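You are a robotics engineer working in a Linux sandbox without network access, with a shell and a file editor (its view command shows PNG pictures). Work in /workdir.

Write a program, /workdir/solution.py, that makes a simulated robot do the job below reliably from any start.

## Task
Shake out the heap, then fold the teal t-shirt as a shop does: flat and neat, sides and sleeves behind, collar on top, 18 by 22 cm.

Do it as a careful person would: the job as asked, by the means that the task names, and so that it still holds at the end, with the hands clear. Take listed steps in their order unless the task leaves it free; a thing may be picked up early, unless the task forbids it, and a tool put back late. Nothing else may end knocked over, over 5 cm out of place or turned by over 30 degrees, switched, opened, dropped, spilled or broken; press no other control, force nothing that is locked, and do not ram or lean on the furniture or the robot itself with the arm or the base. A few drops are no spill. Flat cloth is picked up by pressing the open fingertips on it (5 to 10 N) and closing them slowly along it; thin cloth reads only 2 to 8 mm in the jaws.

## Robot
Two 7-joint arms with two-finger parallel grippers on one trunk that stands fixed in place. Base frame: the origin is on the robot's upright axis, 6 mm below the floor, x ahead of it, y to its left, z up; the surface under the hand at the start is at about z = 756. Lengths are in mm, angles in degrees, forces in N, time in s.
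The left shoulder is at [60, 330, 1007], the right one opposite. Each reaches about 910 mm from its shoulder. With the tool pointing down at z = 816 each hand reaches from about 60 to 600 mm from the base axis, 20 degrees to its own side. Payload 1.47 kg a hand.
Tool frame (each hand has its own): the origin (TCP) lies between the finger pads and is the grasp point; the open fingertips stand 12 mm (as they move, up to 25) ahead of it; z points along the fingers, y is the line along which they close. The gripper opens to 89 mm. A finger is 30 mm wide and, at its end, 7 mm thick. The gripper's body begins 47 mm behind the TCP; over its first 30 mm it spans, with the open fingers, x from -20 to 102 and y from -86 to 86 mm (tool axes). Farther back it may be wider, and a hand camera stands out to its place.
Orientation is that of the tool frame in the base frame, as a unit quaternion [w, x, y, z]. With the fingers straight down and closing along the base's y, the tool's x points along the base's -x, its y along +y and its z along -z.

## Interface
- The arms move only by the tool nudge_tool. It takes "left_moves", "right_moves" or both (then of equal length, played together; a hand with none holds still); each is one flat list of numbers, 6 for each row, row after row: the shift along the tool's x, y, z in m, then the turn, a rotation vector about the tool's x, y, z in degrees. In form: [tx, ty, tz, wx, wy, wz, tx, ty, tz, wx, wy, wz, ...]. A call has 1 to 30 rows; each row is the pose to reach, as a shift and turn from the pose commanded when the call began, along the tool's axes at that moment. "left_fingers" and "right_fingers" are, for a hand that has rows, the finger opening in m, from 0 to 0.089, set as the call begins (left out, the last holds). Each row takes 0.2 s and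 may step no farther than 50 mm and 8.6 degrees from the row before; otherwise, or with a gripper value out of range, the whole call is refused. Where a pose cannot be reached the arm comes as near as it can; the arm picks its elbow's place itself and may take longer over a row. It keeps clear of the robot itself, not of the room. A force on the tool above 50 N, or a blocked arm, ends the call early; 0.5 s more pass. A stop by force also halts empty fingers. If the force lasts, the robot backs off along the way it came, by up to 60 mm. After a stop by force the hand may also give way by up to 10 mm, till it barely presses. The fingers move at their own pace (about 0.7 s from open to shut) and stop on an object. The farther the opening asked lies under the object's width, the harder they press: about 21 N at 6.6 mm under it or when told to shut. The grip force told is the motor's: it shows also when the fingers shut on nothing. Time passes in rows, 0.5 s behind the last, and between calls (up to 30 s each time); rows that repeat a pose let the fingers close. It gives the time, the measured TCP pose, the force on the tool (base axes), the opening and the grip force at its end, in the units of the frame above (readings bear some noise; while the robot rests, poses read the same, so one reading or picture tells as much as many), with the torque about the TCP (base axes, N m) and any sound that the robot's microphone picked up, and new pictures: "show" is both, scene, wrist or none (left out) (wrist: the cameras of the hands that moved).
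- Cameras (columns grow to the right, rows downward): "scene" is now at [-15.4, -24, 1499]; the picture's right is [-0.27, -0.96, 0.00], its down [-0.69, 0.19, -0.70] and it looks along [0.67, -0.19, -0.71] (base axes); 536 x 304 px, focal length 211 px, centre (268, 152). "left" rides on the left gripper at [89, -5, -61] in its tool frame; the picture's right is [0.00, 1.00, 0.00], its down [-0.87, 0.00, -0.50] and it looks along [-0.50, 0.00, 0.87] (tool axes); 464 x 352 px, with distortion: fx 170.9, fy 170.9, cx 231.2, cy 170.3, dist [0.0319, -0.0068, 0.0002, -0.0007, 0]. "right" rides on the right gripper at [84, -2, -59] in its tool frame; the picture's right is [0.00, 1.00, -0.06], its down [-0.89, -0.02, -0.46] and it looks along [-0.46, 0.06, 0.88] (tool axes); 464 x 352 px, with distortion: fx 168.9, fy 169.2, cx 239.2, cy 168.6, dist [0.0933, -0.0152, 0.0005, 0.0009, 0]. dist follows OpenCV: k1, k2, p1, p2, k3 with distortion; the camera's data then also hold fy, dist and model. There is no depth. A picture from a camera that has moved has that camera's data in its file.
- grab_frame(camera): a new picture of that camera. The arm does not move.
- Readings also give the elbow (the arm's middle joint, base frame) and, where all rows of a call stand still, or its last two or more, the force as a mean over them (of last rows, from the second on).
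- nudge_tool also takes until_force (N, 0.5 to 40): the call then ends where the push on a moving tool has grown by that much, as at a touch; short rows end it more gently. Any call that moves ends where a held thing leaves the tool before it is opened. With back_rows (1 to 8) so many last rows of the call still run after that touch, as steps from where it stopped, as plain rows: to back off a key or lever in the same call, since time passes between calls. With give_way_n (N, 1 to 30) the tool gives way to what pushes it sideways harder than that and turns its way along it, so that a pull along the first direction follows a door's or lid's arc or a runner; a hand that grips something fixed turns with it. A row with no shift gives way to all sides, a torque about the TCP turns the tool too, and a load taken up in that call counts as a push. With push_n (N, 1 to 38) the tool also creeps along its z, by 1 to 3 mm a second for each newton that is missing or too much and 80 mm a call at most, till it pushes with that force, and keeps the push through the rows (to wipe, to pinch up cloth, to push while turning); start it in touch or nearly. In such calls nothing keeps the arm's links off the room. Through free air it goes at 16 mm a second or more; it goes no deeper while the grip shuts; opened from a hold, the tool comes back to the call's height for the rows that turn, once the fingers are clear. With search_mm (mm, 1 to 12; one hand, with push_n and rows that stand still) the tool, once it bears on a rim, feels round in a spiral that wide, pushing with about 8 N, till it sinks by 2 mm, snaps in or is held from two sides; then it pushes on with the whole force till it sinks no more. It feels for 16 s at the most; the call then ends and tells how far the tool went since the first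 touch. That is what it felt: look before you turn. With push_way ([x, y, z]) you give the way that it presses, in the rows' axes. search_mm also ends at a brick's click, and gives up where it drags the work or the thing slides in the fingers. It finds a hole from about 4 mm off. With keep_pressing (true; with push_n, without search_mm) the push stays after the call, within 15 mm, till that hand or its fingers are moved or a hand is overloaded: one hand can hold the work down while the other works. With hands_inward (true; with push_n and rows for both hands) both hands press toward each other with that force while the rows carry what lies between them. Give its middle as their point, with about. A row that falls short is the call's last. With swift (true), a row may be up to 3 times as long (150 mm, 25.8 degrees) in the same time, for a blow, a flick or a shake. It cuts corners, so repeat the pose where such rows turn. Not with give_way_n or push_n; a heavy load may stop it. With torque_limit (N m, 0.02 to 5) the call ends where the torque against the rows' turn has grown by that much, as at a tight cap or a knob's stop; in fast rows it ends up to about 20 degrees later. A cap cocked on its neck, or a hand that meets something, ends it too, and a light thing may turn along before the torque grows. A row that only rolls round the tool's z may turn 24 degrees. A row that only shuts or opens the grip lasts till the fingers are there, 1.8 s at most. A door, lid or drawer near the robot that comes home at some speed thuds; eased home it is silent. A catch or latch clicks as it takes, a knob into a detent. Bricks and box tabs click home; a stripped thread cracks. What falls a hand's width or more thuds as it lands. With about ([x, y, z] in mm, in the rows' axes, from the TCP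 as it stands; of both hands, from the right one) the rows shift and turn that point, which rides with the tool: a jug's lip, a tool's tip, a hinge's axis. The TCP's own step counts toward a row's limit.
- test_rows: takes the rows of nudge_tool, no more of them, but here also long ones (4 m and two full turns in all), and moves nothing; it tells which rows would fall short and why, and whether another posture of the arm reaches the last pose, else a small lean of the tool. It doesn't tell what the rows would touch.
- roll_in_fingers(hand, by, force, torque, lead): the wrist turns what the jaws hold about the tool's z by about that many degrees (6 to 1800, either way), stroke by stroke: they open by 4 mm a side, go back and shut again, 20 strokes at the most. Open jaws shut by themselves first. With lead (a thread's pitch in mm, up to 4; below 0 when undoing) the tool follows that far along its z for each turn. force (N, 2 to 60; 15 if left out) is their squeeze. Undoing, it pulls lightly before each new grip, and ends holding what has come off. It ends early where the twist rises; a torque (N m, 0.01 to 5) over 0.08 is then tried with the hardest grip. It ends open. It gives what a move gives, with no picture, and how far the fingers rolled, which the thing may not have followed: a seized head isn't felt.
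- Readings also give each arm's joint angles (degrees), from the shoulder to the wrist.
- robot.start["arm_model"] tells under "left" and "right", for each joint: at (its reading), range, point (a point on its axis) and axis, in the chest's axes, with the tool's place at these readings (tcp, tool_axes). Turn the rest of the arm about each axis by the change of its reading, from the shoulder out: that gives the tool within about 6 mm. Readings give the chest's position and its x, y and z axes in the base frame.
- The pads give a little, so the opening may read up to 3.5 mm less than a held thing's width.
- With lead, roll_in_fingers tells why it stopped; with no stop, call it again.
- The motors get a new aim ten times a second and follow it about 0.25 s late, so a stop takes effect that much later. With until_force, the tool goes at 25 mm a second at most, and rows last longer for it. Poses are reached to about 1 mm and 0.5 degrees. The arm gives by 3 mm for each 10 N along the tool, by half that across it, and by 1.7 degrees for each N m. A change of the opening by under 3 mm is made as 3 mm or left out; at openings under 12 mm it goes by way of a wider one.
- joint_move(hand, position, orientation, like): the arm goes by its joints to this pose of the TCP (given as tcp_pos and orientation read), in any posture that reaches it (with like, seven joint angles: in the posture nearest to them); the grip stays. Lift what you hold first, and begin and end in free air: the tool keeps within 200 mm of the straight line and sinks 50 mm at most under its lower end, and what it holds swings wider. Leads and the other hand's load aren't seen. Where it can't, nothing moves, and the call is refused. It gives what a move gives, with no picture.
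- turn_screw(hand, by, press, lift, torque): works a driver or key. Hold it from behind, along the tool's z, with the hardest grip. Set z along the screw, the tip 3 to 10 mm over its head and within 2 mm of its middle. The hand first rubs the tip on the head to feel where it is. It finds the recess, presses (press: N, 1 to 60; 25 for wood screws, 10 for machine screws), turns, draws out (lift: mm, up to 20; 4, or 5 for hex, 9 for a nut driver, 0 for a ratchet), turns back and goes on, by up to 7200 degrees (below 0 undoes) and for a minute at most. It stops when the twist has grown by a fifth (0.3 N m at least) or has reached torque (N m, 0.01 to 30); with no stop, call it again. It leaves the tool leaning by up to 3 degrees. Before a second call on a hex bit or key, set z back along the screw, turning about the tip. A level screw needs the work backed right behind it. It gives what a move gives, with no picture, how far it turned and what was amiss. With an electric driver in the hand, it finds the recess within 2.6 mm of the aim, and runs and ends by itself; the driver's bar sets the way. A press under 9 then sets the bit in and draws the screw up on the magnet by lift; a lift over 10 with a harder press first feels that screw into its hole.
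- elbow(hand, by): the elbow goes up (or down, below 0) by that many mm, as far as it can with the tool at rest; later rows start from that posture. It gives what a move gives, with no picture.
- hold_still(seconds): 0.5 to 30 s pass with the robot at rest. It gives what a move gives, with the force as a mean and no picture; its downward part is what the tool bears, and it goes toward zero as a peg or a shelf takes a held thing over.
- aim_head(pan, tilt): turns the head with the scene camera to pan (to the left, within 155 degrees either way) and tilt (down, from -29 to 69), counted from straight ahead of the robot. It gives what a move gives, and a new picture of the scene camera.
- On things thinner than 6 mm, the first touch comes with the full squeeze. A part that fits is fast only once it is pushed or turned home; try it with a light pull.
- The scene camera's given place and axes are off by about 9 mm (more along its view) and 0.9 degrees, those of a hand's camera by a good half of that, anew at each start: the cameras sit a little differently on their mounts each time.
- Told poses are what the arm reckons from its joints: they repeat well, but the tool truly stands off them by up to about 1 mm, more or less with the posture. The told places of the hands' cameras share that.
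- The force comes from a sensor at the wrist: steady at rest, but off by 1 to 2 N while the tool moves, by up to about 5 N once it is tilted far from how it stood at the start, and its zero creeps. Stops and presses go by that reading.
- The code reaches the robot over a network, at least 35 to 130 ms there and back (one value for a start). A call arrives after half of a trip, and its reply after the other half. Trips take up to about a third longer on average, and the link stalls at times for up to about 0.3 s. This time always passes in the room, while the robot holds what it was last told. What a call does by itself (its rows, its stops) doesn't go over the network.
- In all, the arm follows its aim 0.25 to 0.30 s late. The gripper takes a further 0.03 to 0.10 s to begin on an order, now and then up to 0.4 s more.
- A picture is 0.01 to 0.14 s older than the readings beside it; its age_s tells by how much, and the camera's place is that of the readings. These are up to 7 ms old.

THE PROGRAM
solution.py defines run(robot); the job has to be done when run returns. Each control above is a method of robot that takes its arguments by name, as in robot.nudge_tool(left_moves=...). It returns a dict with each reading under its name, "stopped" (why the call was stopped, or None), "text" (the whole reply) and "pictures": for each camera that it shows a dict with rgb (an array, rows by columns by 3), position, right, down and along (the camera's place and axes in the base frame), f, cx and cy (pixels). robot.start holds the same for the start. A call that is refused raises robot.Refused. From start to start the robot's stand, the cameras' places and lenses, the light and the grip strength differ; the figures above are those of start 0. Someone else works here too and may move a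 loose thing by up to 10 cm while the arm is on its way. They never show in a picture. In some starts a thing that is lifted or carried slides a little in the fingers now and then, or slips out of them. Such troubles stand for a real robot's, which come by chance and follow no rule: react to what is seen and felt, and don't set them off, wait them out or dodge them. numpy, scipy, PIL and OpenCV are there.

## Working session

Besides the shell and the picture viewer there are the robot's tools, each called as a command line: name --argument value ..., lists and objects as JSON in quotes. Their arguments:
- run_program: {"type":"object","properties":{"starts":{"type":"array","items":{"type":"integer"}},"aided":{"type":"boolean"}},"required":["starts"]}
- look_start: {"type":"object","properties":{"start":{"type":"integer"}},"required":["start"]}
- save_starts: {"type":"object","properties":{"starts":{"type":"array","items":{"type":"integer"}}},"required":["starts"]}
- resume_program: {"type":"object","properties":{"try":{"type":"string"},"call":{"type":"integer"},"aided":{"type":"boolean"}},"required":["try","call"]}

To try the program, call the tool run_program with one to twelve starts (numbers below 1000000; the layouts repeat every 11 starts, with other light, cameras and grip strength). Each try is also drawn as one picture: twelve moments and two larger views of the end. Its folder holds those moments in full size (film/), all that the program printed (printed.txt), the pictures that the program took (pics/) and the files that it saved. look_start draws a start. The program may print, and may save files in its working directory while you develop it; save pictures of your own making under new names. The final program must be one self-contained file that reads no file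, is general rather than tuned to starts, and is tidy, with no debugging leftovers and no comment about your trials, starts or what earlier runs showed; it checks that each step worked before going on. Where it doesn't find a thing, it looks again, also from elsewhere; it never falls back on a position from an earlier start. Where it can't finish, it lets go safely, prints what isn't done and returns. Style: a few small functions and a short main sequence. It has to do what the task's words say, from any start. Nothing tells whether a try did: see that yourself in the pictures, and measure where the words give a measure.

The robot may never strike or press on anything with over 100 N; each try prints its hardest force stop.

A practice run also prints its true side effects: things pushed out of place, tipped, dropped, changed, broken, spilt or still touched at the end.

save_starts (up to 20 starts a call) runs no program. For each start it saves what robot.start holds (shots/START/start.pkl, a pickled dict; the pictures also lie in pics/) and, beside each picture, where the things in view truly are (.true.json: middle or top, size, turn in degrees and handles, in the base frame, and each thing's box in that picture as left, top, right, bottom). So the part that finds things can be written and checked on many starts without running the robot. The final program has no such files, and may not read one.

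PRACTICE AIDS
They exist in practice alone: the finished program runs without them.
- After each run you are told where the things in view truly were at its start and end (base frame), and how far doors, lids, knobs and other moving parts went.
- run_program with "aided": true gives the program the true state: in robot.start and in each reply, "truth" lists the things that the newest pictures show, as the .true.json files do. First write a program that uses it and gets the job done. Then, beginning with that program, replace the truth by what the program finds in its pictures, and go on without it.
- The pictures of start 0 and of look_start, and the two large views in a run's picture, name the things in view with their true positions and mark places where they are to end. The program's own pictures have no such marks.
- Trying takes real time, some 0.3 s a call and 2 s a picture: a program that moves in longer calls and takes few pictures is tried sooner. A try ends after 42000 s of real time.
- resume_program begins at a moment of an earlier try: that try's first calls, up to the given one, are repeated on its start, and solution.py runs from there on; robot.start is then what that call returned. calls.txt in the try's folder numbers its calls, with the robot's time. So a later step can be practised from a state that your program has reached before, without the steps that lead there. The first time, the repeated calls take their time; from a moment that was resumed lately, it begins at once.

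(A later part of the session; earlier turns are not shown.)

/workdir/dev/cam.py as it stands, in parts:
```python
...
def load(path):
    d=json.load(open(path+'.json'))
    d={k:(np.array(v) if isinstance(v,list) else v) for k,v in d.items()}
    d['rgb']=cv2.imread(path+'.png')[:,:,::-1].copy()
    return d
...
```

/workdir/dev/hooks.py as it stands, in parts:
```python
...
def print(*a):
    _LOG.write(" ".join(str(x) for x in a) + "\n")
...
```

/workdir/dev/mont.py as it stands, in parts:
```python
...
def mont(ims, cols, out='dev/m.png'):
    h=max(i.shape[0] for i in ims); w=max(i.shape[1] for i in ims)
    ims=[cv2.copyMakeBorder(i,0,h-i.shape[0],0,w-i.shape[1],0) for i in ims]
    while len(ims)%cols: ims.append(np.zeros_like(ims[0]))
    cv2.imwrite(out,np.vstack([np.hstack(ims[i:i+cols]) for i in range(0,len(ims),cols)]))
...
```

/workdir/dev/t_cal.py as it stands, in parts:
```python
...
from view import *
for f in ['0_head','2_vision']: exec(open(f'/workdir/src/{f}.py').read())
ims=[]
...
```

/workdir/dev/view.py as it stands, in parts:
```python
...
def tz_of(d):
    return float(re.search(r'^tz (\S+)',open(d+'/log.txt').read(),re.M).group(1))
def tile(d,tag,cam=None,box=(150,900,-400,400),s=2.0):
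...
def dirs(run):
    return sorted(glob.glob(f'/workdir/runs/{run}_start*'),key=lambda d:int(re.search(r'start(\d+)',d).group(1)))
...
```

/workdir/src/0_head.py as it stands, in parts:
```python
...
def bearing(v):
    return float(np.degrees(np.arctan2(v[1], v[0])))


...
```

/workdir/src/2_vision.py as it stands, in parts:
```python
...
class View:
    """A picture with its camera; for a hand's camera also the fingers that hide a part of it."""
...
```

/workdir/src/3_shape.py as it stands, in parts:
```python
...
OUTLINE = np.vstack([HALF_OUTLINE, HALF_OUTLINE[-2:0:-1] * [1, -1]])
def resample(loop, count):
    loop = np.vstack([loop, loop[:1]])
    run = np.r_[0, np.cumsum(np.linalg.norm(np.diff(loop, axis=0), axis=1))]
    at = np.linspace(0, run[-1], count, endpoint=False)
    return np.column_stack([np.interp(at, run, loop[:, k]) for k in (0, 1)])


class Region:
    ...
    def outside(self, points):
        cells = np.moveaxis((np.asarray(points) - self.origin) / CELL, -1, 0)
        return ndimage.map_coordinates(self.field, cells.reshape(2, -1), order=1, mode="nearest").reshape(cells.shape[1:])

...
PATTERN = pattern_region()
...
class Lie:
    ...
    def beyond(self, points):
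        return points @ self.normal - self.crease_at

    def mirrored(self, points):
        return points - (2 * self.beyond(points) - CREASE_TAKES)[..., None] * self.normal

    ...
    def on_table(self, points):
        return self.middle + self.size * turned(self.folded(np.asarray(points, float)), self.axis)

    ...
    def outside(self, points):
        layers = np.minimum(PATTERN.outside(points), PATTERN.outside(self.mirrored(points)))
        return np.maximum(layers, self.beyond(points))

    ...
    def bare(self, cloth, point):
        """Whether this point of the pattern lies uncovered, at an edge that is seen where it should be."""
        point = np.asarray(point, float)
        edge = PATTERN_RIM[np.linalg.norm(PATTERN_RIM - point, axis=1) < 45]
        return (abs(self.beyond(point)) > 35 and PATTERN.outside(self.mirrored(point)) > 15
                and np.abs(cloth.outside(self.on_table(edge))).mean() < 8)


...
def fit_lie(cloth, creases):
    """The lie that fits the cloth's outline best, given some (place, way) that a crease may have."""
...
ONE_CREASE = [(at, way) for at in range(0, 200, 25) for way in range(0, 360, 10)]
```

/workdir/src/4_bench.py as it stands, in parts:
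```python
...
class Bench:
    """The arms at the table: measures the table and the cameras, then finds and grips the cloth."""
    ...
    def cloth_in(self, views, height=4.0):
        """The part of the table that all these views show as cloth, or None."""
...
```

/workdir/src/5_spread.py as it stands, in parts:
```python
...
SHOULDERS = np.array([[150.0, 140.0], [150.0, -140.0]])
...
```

```bash
cd /workdir && cat src/3_shape.py src/4_bench.py
```

```text
# ---------------------------------------------------------------- the shirt's outline
# Pattern coordinates in mm: along the shirt from its middle toward the collar, and across it.

HALF_OUTLINE = np.array([[199, 0], [202, 30], [215, 54], [205, 63], [170, 137], [97, 252], [15, 197],
                         [30, 160], [-215, 160], [-215, 0]], float)
OUTLINE = np.vstack([HALF_OUTLINE, HALF_OUTLINE[-2:0:-1] * [1, -1]])


def resample(loop, count):
    loop = np.vstack([loop, loop[:1]])
    run = np.r_[0, np.cumsum(np.linalg.norm(np.diff(loop, axis=0), axis=1))]
    at = np.linspace(0, run[-1], count, endpoint=False)
    return np.column_stack([np.interp(at, run, loop[:, k]) for k in (0, 1)])


class Region:
    """A mask on a grid of CELL mm that tells how far points lie outside it (below 0: inside)."""

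    def __init__(self, mask, origin=ORIGIN):
        self.mask, self.origin = mask, np.asarray(origin, float)
        self.points = self.origin + CELL * np.argwhere(mask)
        out, inside = ndimage.distance_transform_edt(~mask), ndimage.distance_transform_edt(mask)
        self.field = CELL * np.where(mask, 0.5 - inside, out - 0.5)

    def outside(self, points):
        cells = np.moveaxis((np.asarray(points) - self.origin) / CELL, -1, 0)
        return ndimage.map_coordinates(self.field, cells.reshape(2, -1), order=1, mode="nearest").reshape(cells.shape[1:])

    def tip(self, near, way, radius=45.0):
        """The point near this one that sticks out farthest in this direction."""
        around = self.points[np.linalg.norm(self.points - near, axis=1) < radius]
        if not len(around):
            raise Failed("the cloth isn't where it was expected")
        return around[np.argsort(around @ way)[-5:]].mean(0)

    def corner(self, point, radius=45.0):
        """The direction in which the cloth points at this spot of its rim, and how sharply (0: straight, 1: a spike)."""
        around = self.points[np.linalg.norm(self.points - point, axis=1) < radius]
        return unit(point - around.mean(0)), 1 - 2 * len(around) * CELL ** 2 / (np.pi * radius ** 2)

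    def rim(self, count):
        loops, _ = cv2.findContours(self.mask.astype(np.uint8), cv2.RETR_EXTERNAL, cv2.CHAIN_APPROX_NONE)
        return resample(self.origin + CELL * max(loops, key=len)[:, 0, ::-1], count)


def pattern_region():
    mask = np.zeros((400, 400), np.uint8)
    cv2.fillPoly(mask, [np.round((OUTLINE[:, ::-1] + 399) / CELL * 16).astype(np.int32)], 1, shift=4)
    return Region(mask > 0, (-400, -400))


PATTERN = pattern_region()
PATTERN_RIM = resample(OUTLINE, 120)
NO_CREASE = 1000.0
CREASE_TAKES = 12.0


class Lie:
    """How the shirt lies: its middle, the collar's bearing, its size, and one crease in the pattern."""

    def __init__(self, x, y, axis, size=1.0, crease_at=NO_CREASE, crease_way=0.0):
        self.middle, self.axis, self.size = np.array([x, y]), axis, size
        self.crease_at, self.normal = crease_at, toward(crease_way)

    def beyond(self, points):
        return points @ self.normal - self.crease_at

    def mirrored(self, points):
        return points - (2 * self.beyond(points) - CREASE_TAKES)[..., None] * self.normal

    def folded(self, points):
        return np.where(self.beyond(points)[..., None] > 0, self.mirrored(points), points)

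    def on_table(self, points):
        return self.middle + self.size * turned(self.folded(np.asarray(points, float)), self.axis)

    def in_pattern(self, points):
        return turned(points - self.middle, -self.axis) / self.size

    def outside(self, points):
        layers = np.minimum(PATTERN.outside(points), PATTERN.outside(self.mirrored(points)))
        return np.maximum(layers, self.beyond(points))

    def misfit(self, cloth, rim):
        return np.r_[self.outside(self.in_pattern(rim)), np.maximum(cloth.outside(self.on_table(PATTERN_RIM)), 0)]

    def bare(self, cloth, point):
        """Whether this point of the pattern lies uncovered, at an edge that is seen where it should be."""
        point = np.asarray(point, float)
        edge = PATTERN_RIM[np.linalg.norm(PATTERN_RIM - point, axis=1) < 45]
        return (abs(self.beyond(point)) > 35 and PATTERN.outside(self.mirrored(point)) > 15
                and np.abs(cloth.outside(self.on_table(edge))).mean() < 8)


def refined(cloth, guess):
    """The lie near this guess that fits the cloth's outline best."""
    rim = cloth.rim(120)
    fit = optimize.least_squares(lambda p: np.r_[Lie(*p).misfit(cloth, rim), 300 * (p[3] - 1)], guess,
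                                 loss="soft_l1", f_scale=3, max_nfev=20, x_scale=[5, 5, 1, 0.02, 5, 1])
    lie = Lie(*fit.x)
    lie.error, lie.worst = np.abs(fit.fun).sum() / len(rim), np.abs(fit.fun).max()
    return lie


def fit_lie(cloth, creases):
    """The lie that fits the cloth's outline best, given some (place, way) that a crease may have."""
    axes, centre, guesses = np.arange(0.0, 360.0, 10.0), cloth.points.mean(0), []
    spun = turned(cloth.rim(40)[None] - centre, -axes[:, None])
    grid = np.stack(np.mgrid[-400:400:16.0, -400:400:16.0], -1).reshape(-1, 2)
    for crease in creases:
        lie = Lie(0, 0, 0, 1, *crease)
        middle = grid[lie.outside(grid) < 0].mean(0)
        errors = np.minimum(np.abs(lie.outside(spun + middle)), 40).mean(1)
        guesses += [(errors[k], [*(centre - turned(middle, axes[k])), axes[k], 1.0, *crease])
                    for k in np.argsort(errors)[:4]]
    return min((refined(cloth, guess) for _, guess in sorted(guesses)[:20]), key=lambda lie: lie.error)


FLAT = [(NO_CREASE, 0.0)]
ONE_CREASE = [(at, way) for at in range(0, 200, 25) for way in range(0, 360, 10)]


# ---------------------------------------------------------------- looking and gripping at the table

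class Bench:
    """The arms at the table: measures the table and the cameras, then finds and grips the cloth."""

    def __init__(self, robot):
        self.arms = arms = Arms(robot)
        self.mounts = {camera: np.zeros(6) for camera in (*HANDS, None)}
        views = [arms.as_view(hand, robot.start["pictures"][hand]) for hand in HANDS]
        arms.move({hand: place(hand, [450, 210 * SIDE[hand]], 980, -90 * SIDE[hand]) for hand in HANDS})
        views += [arms.view(hand) for hand in HANDS]
        arms.move(self.lookouts([500, 0], ROUGH_TABLE_Z))
        views += [arms.view(hand) for hand in HANDS]
        self.table = Table(views)
        self.table.z = self.feel_height(self.cloth_in(views[-2:]))
        self.mounts.update(fit_mounts(views, self.table))
        arms.call("aim_head", pan=0, tilt=50)

    @staticmethod
    def lookouts(xy, table_z):
        return {hand: place(hand, [xy[0] - 30, xy[1] + 150 * SIDE[hand]], table_z + 410, 0, (22, 0)) for hand in HANDS}

    def feel_height(self, cloth):
        spots = {hand: self.table.spot(200, 220 * SIDE[hand]) for hand in HANDS}
        hand = max(HANDS, key=lambda h: cloth.outside(spots[h]) if cloth else 0)
        self.arms.move({hand: place(hand, spots[hand], ROUGH_TABLE_Z + 50)})
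        self.arms.move({hand: place(hand, spots[hand], ROUGH_TABLE_Z - 25)}, step=45, until_force=3)
        if not self.arms.state["stopped"]:
            raise Failed("the table wasn't felt")
        return self.arms.position(hand)[2] - tip_depth(OPEN)

    def cloth_in(self, views, height=4.0):
        """The part of the table that all these views show as cloth, or None."""
        cloth, teal, known = (np.full(GRID.shape[:2], value) for value in (True, False, False))
        top = self.table.margin(GRID)
        for view in views:
            rgb, seen = view.sample(at_height(GRID, self.table.z + height), self.mounts[view.hand])
            surely = seen & (tealness(rgb) > 0.14) & (top > -40)
            fringe = ndimage.binary_dilation(surely, iterations=2) & (tealness(rgb) > 0.04)
            printed = whiteness(rgb) & (top > 0) & ndimage.binary_closing(surely, iterations=25)
            cloth &= ndimage.binary_fill_holes(ndimage.binary_closing(fringe | printed, iterations=2)) | ~seen
            teal, known = teal | surely, known | seen
        mask = biggest(ndimage.binary_opening(cloth & known, iterations=1))
        if (mask & teal).sum() * CELL ** 2 < 1500:
            return None
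        region = Region(mask)
        region.whole = known[ndimage.binary_dilation(mask, iterations=3)].all()
        return region

    def survey(self, about=None, tag="survey"):
        """Lifts the empty hands and looks down with both, from further places if the cloth isn't wholly seen."""
        arms, views = self.arms, []
        places = [self.table.spot(270) if about is None else about, self.table.spot(400, -120),
                  self.table.spot(400, 120), self.table.spot(170, 120), self.table.spot(170, -120)]
        for xy in places:
            lifted = {hand: arms.raised(hand, max(0, self.table.z + 170 - arms.position(hand)[2])) for hand in HANDS}
            arms.move(lifted, self.lookouts(xy, self.table.z), fingers=dict.fromkeys(HANDS, OPEN))
            views += [arms.view(hand) for hand in HANDS]
            cloth = self.cloth_in(views)
            if cloth and cloth.whole:
                break
        keep(self, tag, views)  # DEV
        if not cloth:
            raise Failed("the shirt isn't to be seen on the table")
        return cloth

    def touching(self, hand, xy, heading, width):
        """The pose in which the opened fingertips just about touch cloth on the table."""
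        pose = place(hand, xy, self.table.z + 25, heading)
        pose[2] = self.table.z + tip_depth(width, np.linalg.norm(pose[4:])) + 3
        return pose

    def pinch(self, hand, pose, width, meanwhile=None):
        """Sets the open fingertips down at this pose, and shuts them while they press on the table."""
        above = [place(hand, pose, pose[2] + up, pose[3]) for up in (130, 35)]
        self.arms.move({hand: above[0], **(meanwhile or {})}, {hand: above[1]}, {hand: pose}, fingers={hand: width})
        say(self, "over")  # DEV
        self.arms.grip({hand: 0}, push_n=6)
        say(self, "pinched")  # DEV
        self.arms.check_hold(hand)

    def pinch_two(self, grips, width):
        """Pinches at two (point, closing direction); the hand that is in the other's way goes first and leans aside."""
        order = min(itertools.permutations(range(2)), key=lambda order: max(
            np.linalg.norm(grips[k][0] - SHOULDER[hand][:2]) for hand, k in zip(HANDS, order)))
        options = [[self.touching(hand, grips[k][0], heading, width) for heading in jaw_headings(hand, *grips[k])]
                   for hand, k in zip(HANDS, order)]
        plans = []
        for pair, first in itertools.product(itertools.product(*options), HANDS):
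            poses = dict(zip(HANDS, pair))
            aside = apart(poses, free=[first], gap=30)
            twist = sum(abs(poses[hand][3] - azimuth(hand, poses[hand])) for hand in HANDS)
            cost = np.linalg.norm(aside[first] - poses[first]) + max(0, 30 - clearance(aside)) * 5 + twist / 20
            plans.append((cost, first, poses, aside[first] + [0, 0, 5, 0, 0, 0]))
        _, first, poses, aside = min(plans, key=lambda plan: plan[0])
        self.pinch(first, poses[first], width, {OTHER[first]: parked(OTHER[first])})
        self.pinch(OTHER[first], poses[OTHER[first]], width, {first: aside})
        return dict(zip(HANDS, order))

    def let_go(self, *hands, width=45.0):
        self.arms.grip(dict.fromkeys(hands, width))


def jaw_headings(hand, xy, closing):
    """The headings within the wrist's range at which the fingers close along this direction, the easiest first."""
    out = azimuth(hand, xy)
    turns = sorted(wrap(bearing(closing) + np.array([90, -90]) - out), key=abs)
    return [out + turn for turn in turns if abs(turn) < 130]
```

```bash
cd /workdir && cat src/5_spread.py src/6_fold.py dev/hooks.py dev/variant.py dev/build.sh
```

```text
# ---------------------------------------------------------------- shaking out and spreading

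DIAGONAL = np.linalg.norm(HALF_OUTLINE[5] - HALF_OUTLINE[8] * [1, -1])
SHOULDERS = np.array([[150.0, 140.0], [150.0, -140.0]])
HEM_CORNERS = np.array([[-200.0, 145.0], [-200.0, -145.0]])


def best_corner(cloth, merit):
    """The spot of the cloth's rim that has most merit, sharp corners counting extra."""
    rim = cloth.rim(200)
    return rim[np.argmax(merit(rim) + 80 * np.array([cloth.corner(point)[1] for point in rim]))]


def pinch_corner(bench, hand, rough, merit, meanwhile=None):
    """Looks closely from above a corner that is roughly known, and pinches its very tip."""
    arms, z = bench.arms, bench.table.z
    heading = arms.pose(hand)[3] if False else azimuth(hand, rough)
    arms.move(meanwhile or {}, {hand: place(hand, rough - 50 * toward(heading), z + 230, heading)}, fingers={hand: OPEN})
    view = arms.view(hand)
    keep(bench, "close", [view])  # DEV
    cloth = bench.cloth_in([view], 6)
    if not cloth or cloth.outside(rough) > 50:
        raise Failed("the corner isn't where it was seen")
    tip = best_corner(cloth, lambda rim: merit(rim) - 5 * np.maximum(np.linalg.norm(rim - rough, axis=1) - 45, 0))
    way, _ = cloth.corner(tip)
    spot = tip - 18 * way
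    if bench.table.margin(spot) < 25:
        raise Failed("the corner is too near the table's edge")
    bench.pinch(hand, bench.touching(hand, spot, jaw_headings(hand, spot, turned(way, 90))[0], 60), 60)


def pick_up(bench, cloth):
    """Takes the cloth by a sharp corner that is easy to reach; tells with which hand."""
    centre = cloth.points.mean(0)

    def merit(rim):
        reach = np.min([np.linalg.norm(rim - SHOULDER[hand][:2], axis=1) for hand in HANDS], axis=0)
        return (0.2 * np.linalg.norm(rim - centre, axis=1) - np.maximum(reach - 680, 0)
                - 3 * np.maximum(60 - bench.table.margin(rim), 0))

    rough = best_corner(cloth, merit)
    hand = "left" if rough[1] > 0 else "right"
    pinch_corner(bench, hand, rough, merit, {OTHER[hand]: parked(OTHER[hand])})
    return hand


def shake_and_lay(bench, hand):
    """Lets the cloth hang from one hand, shakes it, and draws it out lengthwise across the table."""
    arms, table, side, other = bench.arms, bench.table, SIDE[hand], OTHER[hand]
    top = place(hand, table.spot(290, -40 * side), table.z + 630)
    top = leaned_out(hand, top, 65 - np.linalg.norm(top[4:]))
    arms.move({h: arms.raised(h, max(0, table.z + 200 - arms.position(h)[2])) for h in HANDS}, {other: parked(other), hand: top})
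    low = top - [0, 0, 125, 0, 0, 0]
    arms.move(*[{hand: pose} for pose in (low, top, top, low, top, top)], step=140)
    arms.check_hold(hand)
    arms.move({hand: place(hand, table.spot(290, -190 * side), table.z + 550)},
              {hand: place(hand, table.spot(250, 300 * side), table.z + 50, -side * 60)}, step=90)
    say(bench, "laid")  # DEV
    arms.check_hold(hand)


def find_tail(bench, hand):
    """The end of the laid cloth that lies farthest from the hand which holds it, and the merit that chose it."""
    held = bench.arms.position(hand)[:2]
    view = bench.arms.view("scene")
    keep(bench, "laid", [view])  # DEV
    cloth = bench.cloth_in([view], 8)
    if not cloth:
        raise Failed("the laid cloth isn't to be seen")

    def merit(rim):
        return np.linalg.norm(rim - held, axis=1)

    return best_corner(cloth, merit), merit


def between_hands(bench, span, headings):
    """Gives a function for poses in which both hands hold an edge of this length across the table."""
    def station(depth, height):
        return apart({hand: place(hand, bench.table.spot(depth, SIDE[hand] * span / 2), bench.table.z + height,
                                  headings[hand]) for hand in HANDS})
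    return station


def hang_between(bench, drop, slack=90.0):
    """Lifts the cloth with both hands and draws it taut between them."""
    arms = bench.arms
    line = (arms.position("left") - arms.position("right"))[:2]
    turn = wrap(90 + bench.table.angle - bearing(line))
    headings = {hand: np.clip(arms.pose(hand)[3] + turn, -120 - 15 * SIDE[hand], 120 - 15 * SIDE[hand]) for hand in HANDS}
    span = np.linalg.norm(line)
    arms.move(apart({hand: arms.raised(hand, 150) for hand in HANDS}),
              between_hands(bench, span - 25, headings)(290, drop + 60))
    arms.move(between_hands(bench, span + slack, headings)(290, drop + 60), step=45, until_force=2.5)
    arms.check_hold(*HANDS)
    span = np.linalg.norm(arms.position("left") - arms.position("right"))
    say(bench, "taut %d" % span)  # DEV
    return span, between_hands(bench, span - 8, headings)


def lay_down(bench, station, drop, start, end):
    """Sweeps the hanging cloth down onto the table, from one distance to its near edge to another."""
    bench.arms.move(station(start, drop + 45), station(end - np.sign(end - start) * 30, 70), station(end, 38), step=90)
    bench.arms.check_hold(*HANDS)
    bench.let_go(*HANDS)


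def shake_out(bench, cloth):
    """Passes the cloth from hand to hand by its lowest corner till its diagonal is held; lays it down so."""
    arms, hand = bench.arms, pick_up(bench, cloth)
    for turn in range(5):
        shake_and_lay(bench, hand)
        tail, merit = find_tail(bench, hand)
        if merit(tail[None])[0] < 0.75 * DIAGONAL:
            bench.let_go(hand)
            arms.move({hand: arms.raised(hand, 150)})
            pinch_corner(bench, OTHER[hand], tail, merit, {hand: parked(hand)})
        else:
            pinch_corner(bench, OTHER[hand], tail, merit)
            span, station = hang_between(bench, 330)
            if span > 0.89 * DIAGONAL or turn >= 3:
                return lay_down(bench, station, 330, 470, 110)
            bench.let_go(hand)
        hand = OTHER[hand]
    raise Failed("the shirt doesn't hang open")


def print_faces_robot(bench):
    left, right = (bench.arms.position(hand) for hand in HANDS)
    across, down = np.meshgrid(np.linspace(0.1, 0.9, 80), np.linspace(50, 300, 80))
    view = bench.arms.view("scene")
    keep(bench, "hanging", [view])  # DEV
    rgb, seen = view.sample(left + across[..., None] * (right - left) - down[..., None] * [0, 0, 1], np.zeros(6))
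    inside = ndimage.binary_fill_holes(tealness(rgb) > 0.14)
    print("print share", (whiteness(rgb) & inside).mean(), inside.mean())  # DEV
    return (whiteness(rgb) & inside).mean() > 0.015


def spread_by(bench, lie, points, inward):
    """Lifts the shirt by two like points of its pattern and lays it down on its face."""
    spots = lie.on_table(points)
    ways = [unit(lie.on_table(point + way) - spot) for point, spot, way in zip(points, spots, inward)]
    bench.pinch_two(list(zip(spots, ways)), VARIANT["shoulder_width"])
    drop = 215 + abs(points[0][0])
    _, station = hang_between(bench, drop, slack=30)
    edge = 215 - abs(points[0][0])
    if print_faces_robot(bench):
        lay_down(bench, station, drop, 520, 45 + edge)
    else:
        lay_down(bench, station, drop, 10, 475 - edge)


def lies_flat(lie):
    return lie.error < 5 and lie.worst < 22


def spread(bench):
    """Brings the shirt to lie flat on its face, and tells how it lies."""
    face_down = False
    for _ in range(6):
        cloth = bench.survey()
        flat = fit_lie(cloth, FLAT)
        lie = min(flat, fit_lie(cloth, ONE_CREASE), key=lambda lie: lie.error)
        print("fit", *["%.1f %.1f size %.3f axis %.0f crease %.0f %.0f |" % (l.error, l.worst, l.size, l.axis, l.crease_at, bearing(l.normal)) for l in (flat, lie)])  # DEV
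        if face_down and lies_flat(flat):
            return flat, cloth
        try:
            face_down = False
            if lie.error < 9 and all(lie.bare(cloth, point) for point in SHOULDERS):
                spread_by(bench, lie, np.array(VARIANT["shoulder"]) * [[1, 1], [1, -1]], np.array(VARIANT["shoulder_way"]) * [[1, 1], [1, -1]])
                face_down = True
            elif lie.error < 9 and all(lie.bare(cloth, point) for point in HEM_CORNERS):
                spread_by(bench, lie, HEM_CORNERS, np.array([[1, 1], [1, -1]]))
                face_down = True
            else:
                shake_out(bench, cloth)
        except Failed as trouble:
            print("Trying again:", trouble)
            put_down(bench)
    raise Failed("the shirt could not be spread flat")


def put_down(bench):
    """Lowers whatever is still held to the table, and lets go."""
    arms, table = bench.arms, bench.table
    holding = [hand for hand in HANDS if 0.8 < arms.width(hand) < 30]
    if len(holding) == 1 and arms.position(holding[0])[2] > table.z + 120:
        hand = holding[0]
        arms.move({OTHER[hand]: parked(OTHER[hand])}, {hand: place(hand, table.spot(280), arms.position(hand)[2])},
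                  {hand: place(hand, table.spot(250, 150 * SIDE[hand]), table.z + 80)})
    elif len(holding) == 2:
        arms.move(apart({hand: place(hand, arms.position(hand), table.z + 80, arms.pose(hand)[3]) for hand in HANDS}))
    bench.let_go(*HANDS)


# ---------------------------------------------------------------- folding

WIDTH, LENGTH = 180.0, 220.0


def fold_over(bench, grips, targets, width, rest_height):
    """Pinches two points, carries them in an arc to their targets and lets go."""
    arms, z = bench.arms, bench.table.z
    which = bench.pinch_two(grips, width)
    start = {hand: arms.pose(hand) for hand in HANDS}
    stations = []
    for angle in (25, 50, 75, 100, 125, 150, 180):
        part, rise = (1 - toward(angle)[0]) / 2, toward(angle)[1]
        poses = {}
        for hand in HANDS:
            way = targets[which[hand]] - start[hand][:2]
            height = z + 27 + part * rest_height + VARIANT["arc"] * rise * np.linalg.norm(way) / 2
            poses[hand] = place(hand, start[hand][:2] + part * way, height, start[hand][3], -VARIANT["roll"] * part * unit(way))
        stations.append(apart(poses))
    arms.move(*stations, step=90)
    say(bench, "folded")  # DEV
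    keep(bench, "placed", [arms.view("scene")])  # DEV
    arms.check_hold(*HANDS)
    bench.let_go(*HANDS, width=35)


def fold_side(bench, lie, cloth, side, crease):
    """Folds one side and its sleeve onto the back, so that the folded edge lies this far from the middle line."""
    along, out = toward(lie.axis), side * toward(lie.axis + 90)
    grips, targets = [], []
    for corner, sticks_out, inset in ((HALF_OUTLINE[8], (-1, 1), VARIANT["hem_inset"]), (HALF_OUTLINE[5], (0.2, 1), VARIANT["sleeve_inset"])):
        way = unit(sticks_out[0] * along + sticks_out[1] * out)
        tip = cloth.tip(lie.middle + lie.size * (corner[0] * along + corner[1] * out), way)
        grips.append((tip + inset[0] * along + inset[1] * out, out if VARIANT["across"] else turned(way, 90)))
        a, c = lie.size * corner + inset
        targets.append(lie.middle + a * along + (2 * crease - c + VARIANT["takes"]) * out)
    print("side", side, grips, targets)  # DEV
    fold_over(bench, grips, targets, VARIANT["fold_width"], 14)


def extent(cloth, axis):
    """The middle of the rectangle that the cloth fills along this axis, its length and its width."""
    points = turned(cloth.points, -axis)
    cells = np.round((points - points.min(0)) / 10).astype(int)
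    ends = points[:, 0].min(), points[:, 0].max()
    sides = [np.median([pick(points[cells[:, 0] == k, 1]) for k in np.unique(cells[:, 0])]) for pick in (min, max)]
    return turned(np.array([np.mean(ends), np.mean(sides)]), axis), ends[1] - ends[0], sides[1] - sides[0]


def fold_in_half(bench, cloth, axis):
    """Turns the collar's end of the strip over onto the hem's end."""
    middle, length, width = extent(cloth, axis)
    along, grips, targets = toward(axis), [], []
    inset = VARIANT["top_inset"]
    for side in (1, -1):
        out = side * toward(axis + 90)
        way = unit(along + out)
        tip = cloth.tip(middle + (length / 2 - 15) * along + width / 2 * out, way)
        spot = tip + inset[0] * along + inset[1] * out
        grips.append((spot, along if VARIANT["across"] else turned(way, 90)))
        below_collar = length / 2 - (spot - middle) @ along
        targets.append(middle + (below_collar - length / 2) * along + (width / 2 + inset[1]) * out)
    print("half", middle, length, width, grips, targets)  # DEV
    fold_over(bench, grips, targets, VARIANT["fold_width"], 25)


def fold(bench, lie, cloth):
    fold_side(bench, lie, cloth, 1, WIDTH / 2)
    cloth = bench.survey(lie.middle, "side1")
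    lie = refined(cloth, [*lie.middle, lie.axis, lie.size, WIDTH / 2, 90])
    print("after side 1", lie.error, lie.middle, lie.axis, lie.size, lie.crease_at, bearing(lie.normal))  # DEV
    fold_side(bench, lie, cloth, -1, np.clip(WIDTH - lie.crease_at * lie.size, 70, 110))
    cloth = bench.survey(lie.middle, "side2")
    fold_in_half(bench, cloth, lie.axis)
    cloth = bench.survey(lie.middle, "half")
    print("end", extent(cloth, lie.axis))  # DEV


def run(robot):
    bench = Bench(robot)
    choose_variant(bench)  # DEV
    try:
        fold(bench, *spread(bench))
    except Failed as trouble:
        print("Not done:", trouble)
        put_down(bench)
        bench.survey()


import pickle, time
_LOG = open("log.txt", "w", buffering=1); _T0 = time.time(); _N = [0]
def print(*a):
    _LOG.write(" ".join(str(x) for x in a) + "\n")
def say(bench, tag):
    a = bench.arms; s = a.state
    print(f"{tag:9s} t {s['clock']} r {time.time()-_T0:.0f}", *[f"| {h[0]} {a.pose(h).round().astype(int).tolist()} w {s[h+'_width']} F {s[h+'_wrist_force']}" for h in HANDS])
def keep(bench, tag, views):
    _N[0] += 1
    s = {k: v for k, v in bench.arms.state.items() if k != "pictures"}
    print(f"KEEP {_N[0]:02d}_{tag} t {s['clock']}", [(t["lies_open"], t["top_z"]) for t in s.get("truth") or []])
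    pickle.dump(dict(views=[v.__dict__ for v in views], mounts=bench.mounts, table=bench.table.__dict__, state=s), open(f"k{_N[0]:02d}_{tag}.pkl", "wb"))
def note_call(a):
    if a.state.get("stopped") and "as much as was asked" not in a.state["stopped"]:
        print("STOPPED", a.state["clock"], a.state["stopped"])
    for line in a.state["text"].split("\n"):
        if ":" not in line[:24] and "joints allow" not in line and "as much as was asked" not in line:
            print("   >>", a.state["clock"], line[:220])
def note_path(a, paths):
    n = max(map(len, paths.values()))
    c = [clearance({h: paths[h][i] if h in paths else a.pose(h) for h in HANDS}) for i in range(n)]
    if min(c) < 10:
        i = int(np.argmin(c)); print("TIGHT", a.state["clock"], round(min(c)), i, n, [(paths[h][i] if h in paths else a.pose(h)).round().tolist() for h in HANDS])
def note_end(a, paths, options):
    for h in paths:
        e = a.pose(h) - paths[h][-1]
        if "until_force" not in options and (np.linalg.norm(e[:3]) > 9 or np.linalg.norm(e[3:]) > 4):
            print("SHORT", a.state["clock"], h, e.round(), paths[h][-1].round(), a.state[h + "_joint angles"])

VARIANT = {}
def choose_variant(bench):
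    x = bench.arms.robot.start["left_tcp_pos"][0]
    starts = [362.2,432.0,397.6,416.5,369.3,409.7,399.1,347.7,375.7,438.8,411.8,446.4]
    n = int(np.argmin(np.abs(np.array(starts) - x)))
    VARIANT.update([dict(shoulder=(156, 137), shoulder_way=(0.9, 0.45), shoulder_width=40),
                    dict(shoulder=(146, 138), shoulder_way=(-0.45, 0.9), shoulder_width=40),
                    dict(shoulder=(130, 178), shoulder_way=(0.85, 0.53), shoulder_width=40)][n % 3])
    VARIANT.update([dict(across=True, hem_inset=(20, -10), sleeve_inset=(-12, -20), top_inset=(-8, -20), fold_width=36, takes=25),
                    dict(across=False, hem_inset=(12, -12), sleeve_inset=(-3, -17), top_inset=(-12, -12), fold_width=55, takes=12)][n % 2])
    VARIANT.update(arc=0.75, roll=[0, 30][n // 6])
    print("VARIANT", n, VARIANT)
#!/bin/bash
cd /workdir
if [ "$1" = final ]; then cat src/*.py | grep -v '# DEV$' > solution.py
else cat src/*.py dev/hooks.py dev/variant.py $@ > solution.py; fi
```

```bash
cd /workdir && cat dev/mock.py dev/view.py dev/t_fit.py dev/cam.py dev/mont.py; ls runs/004_start0 runs/004_start5; cat runs/004_start5/log.txt | cut -c1-220 | head -60
```

```text
"""Kinematic dry run: scripted cloth shapes rendered into the cameras."""
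import sys, os, pickle, copy, numpy as np, cv2
from scipy.spatial.transform import Rotation as Ro
os.makedirs('/tmp/mock',exist_ok=True); os.chdir('/tmp/mock')
G={}; exec(open('/workdir/solution.py').read(),G)
start=int(sys.argv[1]); face=int(sys.argv[2])
class Robot:
    class Refused(Exception): pass
    def __init__(s):
        s.start=pickle.load(open(f'/workdir/shots/{start}/start.pkl','rb')); s.st=copy.deepcopy(s.start); s.shape=None; s.white=None
        s.mount={}
        for h in G['HANDS']:
            p=s.start['pictures'][h]; R=s.R(h).as_matrix(); s.mount[h]={k:R.T@(p[k]-(np.array(s.st[h+'_tcp_pos']) if k=='position' else 0)) for k in ('position','right','down','along')}
    def R(s,h): return Ro.from_quat(np.roll(s.st[h+'_orientation'],-1))
    def nudge_tool(s,**k):
        s.st=dict(s.st); s.st['stopped']=None; s.st['text']=''; n=0
        for h in G['HANDS']:
            if h+'_moves' not in k: assert h+'_fingers' not in k; continue
            rows=np.array(k[h+'_moves']).reshape(-1,6); assert 1<=len(rows)<=30 and n in (0,len(rows)); n=len(rows); m=3 if k.get('swift') else 1
            prev=np.zeros(6)
            for r in rows:
                assert np.linalg.norm(r[:3]-prev[:3])<=0.05*m,r-prev
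                assert np.degrees((Ro.from_rotvec(prev[3:],degrees=True).inv()*Ro.from_rotvec(r[3:],degrees=True)).magnitude())<=8.6*m,(r,prev)
                prev=r
            R=s.R(h); p=np.array(s.st[h+'_tcp_pos']); d=R.apply(r[:3]*1000)
            if k.get('until_force'):
                s.st['stopped']='as much as was asked'; d=d*0.3
                if d[2]<-5: d[2]=768-p[2]
            old=G['bearing'](G['leaning'](-lean(R)).apply(R.apply([1,0,0])))-G['azimuth'](h,p)
            j=list(s.st[h+'_joint angles'])
            for r in rows:
                R2=R*Ro.from_rotvec(r[3:],degrees=True); new=G['bearing'](G['leaning'](-lean(R2)).apply(R2.apply([1,0,0])))-G['azimuth'](h,p+R.apply(r[:3]*1000))
                j[6]+=G['SIDE'][h]*G['wrap'](new-old); old=new
                if abs(j[6])>160: print('J7',h,j[6],s.st['clock'])
            s.st[h+'_joint angles']=j
            s.st[h+'_tcp_pos']=list(p+d); s.st[h+'_orientation']=list(np.roll(R2.as_quat(),1))
            if h+'_fingers' in k: s.st[h+'_width']=max(k[h+'_fingers']*1000,4)
        s.st['clock']=round(s.st['clock']+0.6+0.2*n+(1.7 if k.get('push_n') else 0),1)
        return s.st
    def aim_head(s,**k): return s.st
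    def hold_still(s,**k): return s.st
    def grab_frame(s,camera):
        p=dict(s.start['pictures'][camera]); p['dist']=None
        if camera!='scene':
            R=s.R(camera).as_matrix()
            for k,v in s.mount[camera].items(): p[k]=R@v+(np.array(s.st[camera+'_tcp_pos']) if k=='position' else 0)
        H,W=p['rgb'].shape[:2]; v,u=np.mgrid[:H,:W]
        d=p['along']+((u-p['cx'])/p['f'])[...,None]*p['right']+((v-p['cy'])/p.get('fy',p['f']))[...,None]*p['down']
        xy=(p['position']+d*((758-p['position'][2])/np.minimum(d[...,2:],-1e-3)))[...,:2]
        im=np.full((H,W,3),(60,55,50),np.uint8); im[(np.abs(xy[...,1])<400)&(np.abs(xy[...,0]-580)<350)]=(170,130,90)
        im[s.shape(xy)]=(70,140,145)
        if s.white is not None: im[s.white(xy)]=(220,220,220)
        p['rgb']=im; return dict(s.st,pictures={camera:p})
def lean(R):
    z=R.apply([0,0,1]); return np.degrees(np.arccos(np.clip(-z[2],-1,1)))*G['unit'](z[:2])
r=Robot()
blob=lambda c,a,b:(lambda xy:np.abs(xy[...,0]-c[0])/a+np.abs(xy[...,1]-c[1])/b<1)
def lie(*p):
    l=G['Lie'](*p); return lambda xy:l.outside(l.in_pattern(xy))<0
r.shape=blob((600,-220),110,100)
def after(name,fn):
    f=G[name]
    def g(*a,**k):
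        out=f(*a,**k); fn(*a); return out
    G[name]=g
cnt=dict(lay=0,down=0,fold=0); ax=180 if face else 0
def laid(b,h,*a):
    cnt['lay']+=1; p=b.arms.position(h); L=300 if cnt['lay']==1 else 500; r.shape=blob((p[0],p[1]-G['SIDE'][h]*L/2),90,L/2)
def down(*a):
    cnt['down']+=1; r.shape=lie(370,20,-38,1,22,217) if cnt['down']==1 else lie(490,0,ax,1)
def folded(*a):
    cnt['fold']+=1
    strip=lambda lo,hi:(lambda xy:(np.abs(xy[...,1])<90)&(np.cos(np.radians(ax))*(xy[...,0]-490)>lo)&(np.cos(np.radians(ax))*(xy[...,0]-490)<hi))
    r.shape=[lie(490,0,ax,1,90,90),strip(-215,210),strip(-215,5)][min(cnt['fold'],3)-1]
    if cnt['fold']==3: r.white=blob((490-np.cos(np.radians(ax))*60,0),40,70)
after('shake_and_lay',laid); after('lay_down',down); after('fold_over',folded)
f0=G['print_faces_robot']; G['print_faces_robot']=lambda b:(f0(b),face)[1]
G['run'](r)
print(open('log.txt').read())
import sys, pickle, glob, re, numpy as np, cv2
sys.path.insert(0,'/workdir/dev')
from cam import *
from mont import mont
def tz_of(d):
    return float(re.search(r'^tz (\S+)',open(d+'/log.txt').read(),re.M).group(1))
def tile(d,tag,cam=None,box=(150,900,-400,400),s=2.0):
    try: k=pickle.load(open(f'{d}/{tag}.pkl','rb'))
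    except Exception: return np.zeros((10,10,3),np.uint8)
    pics=k['pics']; cam=cam if cam in pics else list(pics)[0]
    im=np.ascontiguousarray(topview(pics[cam],tz_of(d)+3,*box,s)[:,:,::-1])
    px=lambda p:(int((box[3]-p[1])/s),int((box[1]-p[0])/s))
    for t in k['state'].get('truth') or []:
        for n,c in zip(['h','H','s','S','n'],t['own_corners']+[t['neck']]):
            cv2.circle(im,px(c),2,(0,0,255),-1); cv2.putText(im,n,px(c),0,0.5,(0,0,255))
    cv2.putText(im,d.split('start')[1]+' '+tag,(3,14),0,0.5,(0,255,255))
    return im
def dirs(run):
    return sorted(glob.glob(f'/workdir/runs/{run}_start*'),key=lambda d:int(re.search(r'start(\d+)',d).group(1)))
if __name__=='__main__':
    run,tag=sys.argv[1:3]; cam=sys.argv[3] if len(sys.argv)>3 else None
    mont([tile(d,tag,cam) for d in dirs(run)],4)
import sys,time; sys.path.insert(0,'/workdir/dev')
from view import *
import builtins
exec(open('/workdir/dev/base.py').read().replace('_LOG = open("log.txt", "w", buffering=1)','_LOG=sys.stdout'))
ORIGIN=(150,-550)
exec(open('/workdir/src/3_shape.py').read())
ims=[]
for tag in ['diagtop','flat']:
  for d in dirs('004'):
    if d.endswith('t8') or d.endswith('t9'): continue
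    k=pickle.load(open(f'{d}/{tag}.pkl','rb')); pic=list(k['pics'].values())[0]
    cloth=Region(cloth_mask(pic,tz_of(d)+5))
    t=time.time(); lie,err=fit_lie(cloth,ONE_CREASE); t=time.time()-t
    box=(200,650,-330,330)
    im=tile(d,tag,None,box,2.0)
    P=lie.on_table(resample(OUTLINE,400))
    for p in P: cv2.circle(im,(int((box[3]-p[1])/2),int((box[1]-p[0])/2)),0,(255,255,255),-1)
    b=[int(lie.bare(cloth,p)) for p in [(150,140),(150,-140),(-200,145),(-200,-145)]]
    cv2.putText(im,f'{err:.1f} sz {lie.size:.2f} t{t:.1f} {b}',(3,30),0,0.5,(255,255,255))
    ims.append(im)
mont(ims,5)
import numpy as np, cv2, json
def load(path):
    d=json.load(open(path+'.json'))
    d={k:(np.array(v) if isinstance(v,list) else v) for k,v in d.items()}
    d['rgb']=cv2.imread(path+'.png')[:,:,::-1].copy()
    return d
def project(pic, pts):
    pts=np.asarray(pts,float)
    d=pts-pic['position']
    z=d@pic['along']; 
    zz=np.where(z>1,z,1)
    x=d@pic['right']/zz; y=d@pic['down']/zz
    r2=x*x+y*y
    ok=(z>1)&(r2<3.5)
    if pic.get('dist') is not None:
        k1,k2,p1,p2,k3=pic['dist']
        g=1+k1*r2+k2*r2**2+k3*r2**3
        x,y=x*g+2*p1*x*y+p2*(r2+2*x*x), y*g+p1*(r2+2*y*y)+2*p2*x*y
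    u=pic['cx']+pic['f']*x; v=pic['cy']+pic.get('fy',pic['f'])*y
    return np.stack([np.where(ok,u,-1e4),np.where(ok,v,-1e4)],-1)
def topview(pic,z,x0=150,x1=1050,y0=-600,y1=600,s=2.0):
    xs=np.arange(x1,x0,-s); ys=np.arange(y1,y0,-s)
    X,Y=np.meshgrid(xs,ys,indexing='ij')
    uv=project(pic,np.stack([X,Y,np.full_like(X,z)],-1)).astype(np.float32)
    return cv2.remap(pic['rgb'],uv[...,0],uv[...,1],cv2.INTER_CUBIC)
def grid(im,x0=150,x1=1050,y0=-600,y1=600,s=2.0,step=100):
    im=np.ascontiguousarray(im)
    for x in range(int(np.ceil(x0/step)*step),x1,step):
        for y in range(int(np.ceil(y0/step)*step),y1,step):
            cv2.drawMarker(im,(int((y1-y)/s),int((x1-x)/s)),(255,0,0),cv2.MARKER_CROSS,5)
        cv2.putText(im,str(x),(2,int((x1-x)/s)+4),0,0.35,(255,255,255))
    for y in range(int(np.ceil(y0/step)*step),y1,step):
        cv2.putText(im,str(y),(int((y1-y)/s)-12,10),0,0.35,(255,255,255))
    return im
import cv2, numpy as np, sys, glob
def mont(ims, cols, out='dev/m.png'):
    h=max(i.shape[0] for i in ims); w=max(i.shape[1] for i in ims)
    ims=[cv2.copyMakeBorder(i,0,h-i.shape[0],0,w-i.shape[1],0) for i in ims]
    while len(ims)%cols: ims.append(np.zeros_like(ims[0]))
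    cv2.imwrite(out,np.vstack([np.hstack(ims[i:i+cols]) for i in range(0,len(ims),cols)]))
if __name__=='__main__':
    cols=int(sys.argv[1]); ims=[]
    for f in sys.argv[2:]:
        im=cv2.imread(f); cv2.putText(im,f.replace('runs/','').replace('/pics',''),(3,12),0,0.4,(0,255,255)); ims.append(im)
    mont(ims,cols)
runs/004_start0:
calls.txt
diag.pkl
diagtop.pkl
film
film.png
flat.pkl
hang46.pkl
hang66.pkl
lay0.pkl
lay1.pkl
log.txt
pics
printed.txt
solution.py
tail0.pkl
tail1.pkl
third.pkl

runs/004_start5:
calls.txt
diag.pkl
diagtop.pkl
film
film.png
flat.pkl
hang50.pkl
hang69.pkl
lay0.pkl
lay1.pkl
log.txt
pics
printed.txt
solution.py
tail0.pkl
tail1.pkl
third.pkl
start      t 0.0 real 0 | l [410, 215, 1082, -180, 0, 0] w 88.8 F [0.0, 0.0, 0.0] el 1281 | r [372, -121, 1103, 180, 0, 0] w 88.8 F [0.0, 0.0, 0.0] el 1299
      truth [[690, -179, 748], [619, -195, 748], [559, -92, 748], [670, -263, 748]] [523, -172, 750] 0.2 861.0
stopped: stopped in row 2 (left hand): the force on the tool changed by as much as was asked; the commanded pose now lies on the row's line, as far along as the tool got
   >> stopped in row 2 (left hand): the force on the tool changed by as much as was asked; the commanded pose now lies on the row's line, as far along as the tool got
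tz 746.9
heap       t 11.5 real 78 | l [399, 400, 1080, 12, 0, 0] w 88.8 F [-0.2, -0.2, 0.1] el 1279 | r [609, -183, 822, 15, 0, 0] w 9.2 F [0.3, -0.1, 0.3] el 1235
      truth [[690, -179, 748], [619, -195, 748], [562, -95, 748], [670, -263, 748]] [522, -173, 750] 0.19 836.0
short right [-2. -2.  8. -0.  0.  0.] [50.5, -9.1, -9.2, 95.2, -4.0, 23.2, 2.7]
hang       t 15.6 real 208 | l [399, 400, 1081, 12, 0, 0] w 88.8 F [-0.4, -0.5, -0.1] el 1279 | r [518, 58, 1394, 40, 54, 46] w 9.2 F [-0.9, -1.5, 1.7] el 1305
      truth [[571, 168, 1300], [585, 108, 1338], [536, 145, 1264], [576, -32, 1171]] [534, 65, 1226] 0.13 1423.0
laid       t 18.4 real 304 | l [399, 400, 1080, 12, 0, 0] w 88.8 F [-0.6, -0.5, 0.5] el 1279 | r [468, -314, 795, 70, -1, 0] w 8.8 F [-0.8, 1.9, 6.1] el 1291
      truth [[466, -161, 748], [472, -258, 768], [410, -271, 748], [560, -117, 748]] [450, -279, 748] 0.23 809.0
tip [ 576. -110.] [ 573.82313377 -131.8920363 ]
pinched    t 27.0 real 659 | l [574, -134, 774, -96, 0, 0] w 4.8 F [1.4, -0.6, 5.0] el 1112 | r [468, -315, 795, 70, 0, 0] w 8.8 F [0.0, 1.6, 6.0] el 1291
      truth [[462, -162, 748], [472, -259, 768], [410, -272, 748], [574, -126, 748]] [450, -280, 748] 0.21 809.0
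hang       t 32.6 real 810 | l [521, -59, 1387, -40, 54, -45] w 4.8 F [0.1, -1.2, -0.8] el 1304 | r [400, -399, 1078, -12, 0, 0] w 49.9 F [-0.1, 0.3, -0.2] el 1290
      truth [[508, -157, 1101], [575, -62, 925], [548, -143, 953], [537, -75, 1372]] [480, -53, 1184] 0.11 1407.0
laid       t 36.2 real 879 | l [470, 308, 797, -70, 0, 0] w 4.8 F [-0.2, -0.3, 0.1] el 1290 | r [400, -399, 1078, -12, 0, 0] w 49.9 F [0.0, -0.1, -0.1] el 1290
      truth [[510, -6, 784], [574, -162, 755], [492, -152, 756], [466, 314, 771]] [423, 89, 748] 0.44 793.0
tip [ 580. -154.] [ 574.10172307 -132.80541746]
pinched    t 45.7 real 1095 | l [470, 308, 797, -70, 0, 0] w 4.8 F [-0.2, -0.1, -0.1] el 1290 | r [576, -132, 774, 106, 0, 0] w 4.0 F [-0.4, 0.5, 5.1] el 1228
      truth [[514, -5, 786], [582, -147, 762], [509, -152, 755], [466, 313, 771]] [423, 87, 750] 0.41 793.0
both up    t 48.1 real 1164 | l [519, 222, 1176, -83, 0, 0] w 4.8 F [0.1, -0.4, -0.5] el 1297 | r [520, -221, 1174, 92, 0, 0] w 4.0 F [0.1, 0.5, -0.2] el 1297
      truth [[478, -85, 1097], [522, -237, 1162], [500, -117, 837], [517, 229, 1150]] [516, 122, 940] 0.2 1174.0
stopped: stopped in row 2 (left hand): the force on the tool changed by as much as was asked; the commanded pose now lies on the row's line, as far along as the tool got
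   >> stopped in row 2 (left hand): the force on the tool changed by as much as was asked; the commanded pose now lies on the row's line, as far along as the tool got
stretched  t 50.5 real 1227 | l [519, 257, 1177, -84, 0, 0] w 4.8 F [-0.2, -2.4, -0.5] el 1298 | r [519, -256, 1175, 92, 0, 0] w 4.0 F [-0.3, 2.1, -0.2] el 1298
      truth [[556, -35, 981], [521, -273, 1164], [493, -116, 866], [517, 264, 1151]] [493, 128, 956] 0.17 1176.0
span 509.60296922817724
both laid  t 53.1 real 1295 | l [310, 253, 787, -83, 0, 0] w 4.8 F [0.1, -1.8, 0.1] el 1296 | r [309, -257, 788, 92, 0, 0] w 4.0 F [-0.3, 1.9, 0.1] el 1300
      truth [[483, -38, 760], [311, -273, 776], [588, -120, 753], [309, 260, 761]] [497, 126, 748] 0.62 789.0
tip [ 580. -106.] [561.85797407 -93.55544717]
pinched    t 65.1 real 1554 | l [310, 254, 787, -83, 0, 0] w 4.8 F [-0.2, -0.1, 0.0] el 1296 | r [563, -96, 774, -35, 0, 0] w 4.3 F [-0.9, -1.3, 4.8] el 1215
      truth [[483, -15, 757], [300, -227, 756], [575, -103, 757], [308, 262, 761]] [501, 134, 748] 0.58 783.0
both up    t 67.1 real 1622 | l [521, 210, 1277, -119, 8, -2] w 4.8 F [0.3, -0.3, -0.3] el 1288 | r [521, -212, 1273, -70, 7, 2] w 4.3 F [-0.2, 0.8, 0.1] el 1289
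      truth [[495, 163, 952], [507, -150, 932], [529, -225, 1257], [527, 217, 1251]] [513, 4, 1147] 0.16 1272.0
stopped: stopped in row 2 (left hand): the force on the tool changed by as much as was asked; the commanded pose now lies on the row's line, as far along as the tool got
   >> stopped in row 2 (left hand): the force on the tool changed by as much as was asked; the commanded pose now lies on the row's line, as far along as the tool got
stretched  t 69.4 real 1684 | l [520, 241, 1276, -119, 6, -1] w 4.8 F [-0.1, -2.5, -0.2] el 1288 | r [520, -244, 1276, -71, 7, 1] w 4.3 F [-0.2, 1.9, -0.2] el 1290
      truth [[502, 161, 982], [513, -143, 946], [528, -257, 1260], [525, 248, 1251]] [504, -4, 1186] 0.13 1271.0
span 480.50004127966804
both laid  t 72.5 real 1747 | l [310, 240, 787, -119, 0, 0] w 4.8 F [0.0, -2.0, -0.2] el 1295 | r [309, -242, 787, -70, 0, 0] w 4.0 F [-0.2, 2.2, 0.1] el 1295
      truth [[549, 176, 749], [591, -139, 754], [315, -255, 770], [313, 248, 761]] [363, -1, 753] 0.67 783.0
flat       t 76.4 real 1791 | l [469, 151, 1117, 0, 0, 0] w 88.8 F [-0.5, 0.2, -0.3] el 1304 | r [470, -150, 1117, 0, 0, 0] w 88.8 F [-0.4, 0.0, -0.1] el 1303
      truth [[553, 179, 749], [585, -141, 753], [312, -233, 758], [311, 250, 763]] [367, 9, 753] 0.7 775.0
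```

```bash
cd /workdir && cat > dev/t_fit.py <<'EOF'
import sys,time; sys.path.insert(0,'/workdir/dev')
from view import *
import builtins
src=''.join(open(f'/workdir/src/{n}.py').read() for n in ['0_head','1_arms','2_vision','3_shape','4_bench','5_spread'])
exec(src)
class T:
    def __init__(s,z): s.z=z
    def margin(s,xy): return np.full(xy.shape[:-1],100.)
ims=[]
for tag in ['diagtop','flat']:
  for d in dirs('004'):
    if d.endswith('t8') or d.endswith('t9'): continue
    k=pickle.load(open(f'{d}/{tag}.pkl','rb')); pic=list(k['pics'].values())[0]
    b=Bench.__new__(Bench); b.table=T(tz_of(d)); b.mounts={None:np.zeros(6)}
    cloth=b.cloth_in([View(pic)])
    t=time.time(); lie=fit_lie(cloth,ONE_CREASE); t=time.time()-t
    box=(200,650,-330,330)
    im=tile(d,tag,None,box,2.0)
    P=lie.on_table(resample(OUTLINE,400))
    for p in P: cv2.circle(im,(int((box[3]-p[1])/2),int((box[1]-p[0])/2)),0,(255,255,255),-1)
    b=[int(lie.bare(cloth,p)) for p in [(150,140),(150,-140),(-200,145),(-200,-145)]]
    cv2.putText(im,f'{lie.error:.1f} {lie.worst:.0f} sz {lie.size:.2f} t{t:.1f} {b}',(3,30),0,0.5,(255,255,255))
    print(d[-8:],tag,round(lie.error,1),round(lie.size,3),round(lie.crease_at),round(bearing(lie.normal)),[(round(float(lie.beyond(p))),round(float(PATTERN.outside(lie.mirrored(p))))) for p in SHOULDERS])
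    ims.append(im)
mont(ims,5)
EOF
python3 dev/t_fit.py
```

```text
4_start0 diagtop 5.5 0.984 62 -136 [(-267, 82), (-74, 30)]
4_start1 diagtop 8.0 0.991 -2 54 [(203, 19), (-24, -6)]
4_start2 diagtop 27.3 0.884 -6 90 [(147, -16), (-133, -15)]
4_start3 diagtop 24.6 0.871 -6 90 [(147, -16), (-133, -15)]
4_start4 diagtop 20.5 0.822 -1 102 [(107, -15), (-167, -35)]
4_start5 diagtop 5.0 0.926 73 139 [(-96, 72), (-278, 95)]
4_start6 diagtop 7.4 0.913 70 139 [(-90, 61), (-275, 90)]
4_start7 diagtop 9.2 0.97 11 52 [(192, -7), (-30, -1)]
_start10 diagtop 6.5 0.943 -19 55 [(220, 49), (-10, -12)]
_start11 diagtop 6.0 0.959 78 -136 [(-283, 114), (-87, 57)]
4_start0 flat 6.6 0.985 102 0 [(47, -44), (48, -42)]
4_start1 flat 15.2 0.824 8 -138 [(-214, -6), (-25, -32)]
4_start2 flat 30.6 0.851 -11 -97 [(-146, -36), (131, -2)]
4_start3 flat 9.0 0.967 -39 65 [(229, 83), (-25, -17)]
4_start4 flat 28.8 0.843 -5 88 [(149, -20), (-131, -12)]
4_start5 flat 5.2 0.984 81 -4 [(59, -22), (78, -31)]
4_start6 flat 6.7 0.985 100 3 [(57, -33), (43, -50)]
4_start7 flat 6.6 0.941 50 69 [(134, -69), (-128, 56)]
_start10 flat 16.2 0.804 -25 -44 [(36, -29), (230, 10)]
_start11 flat 6.4 0.968 96 0 [(54, -33), (54, -33)]
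```

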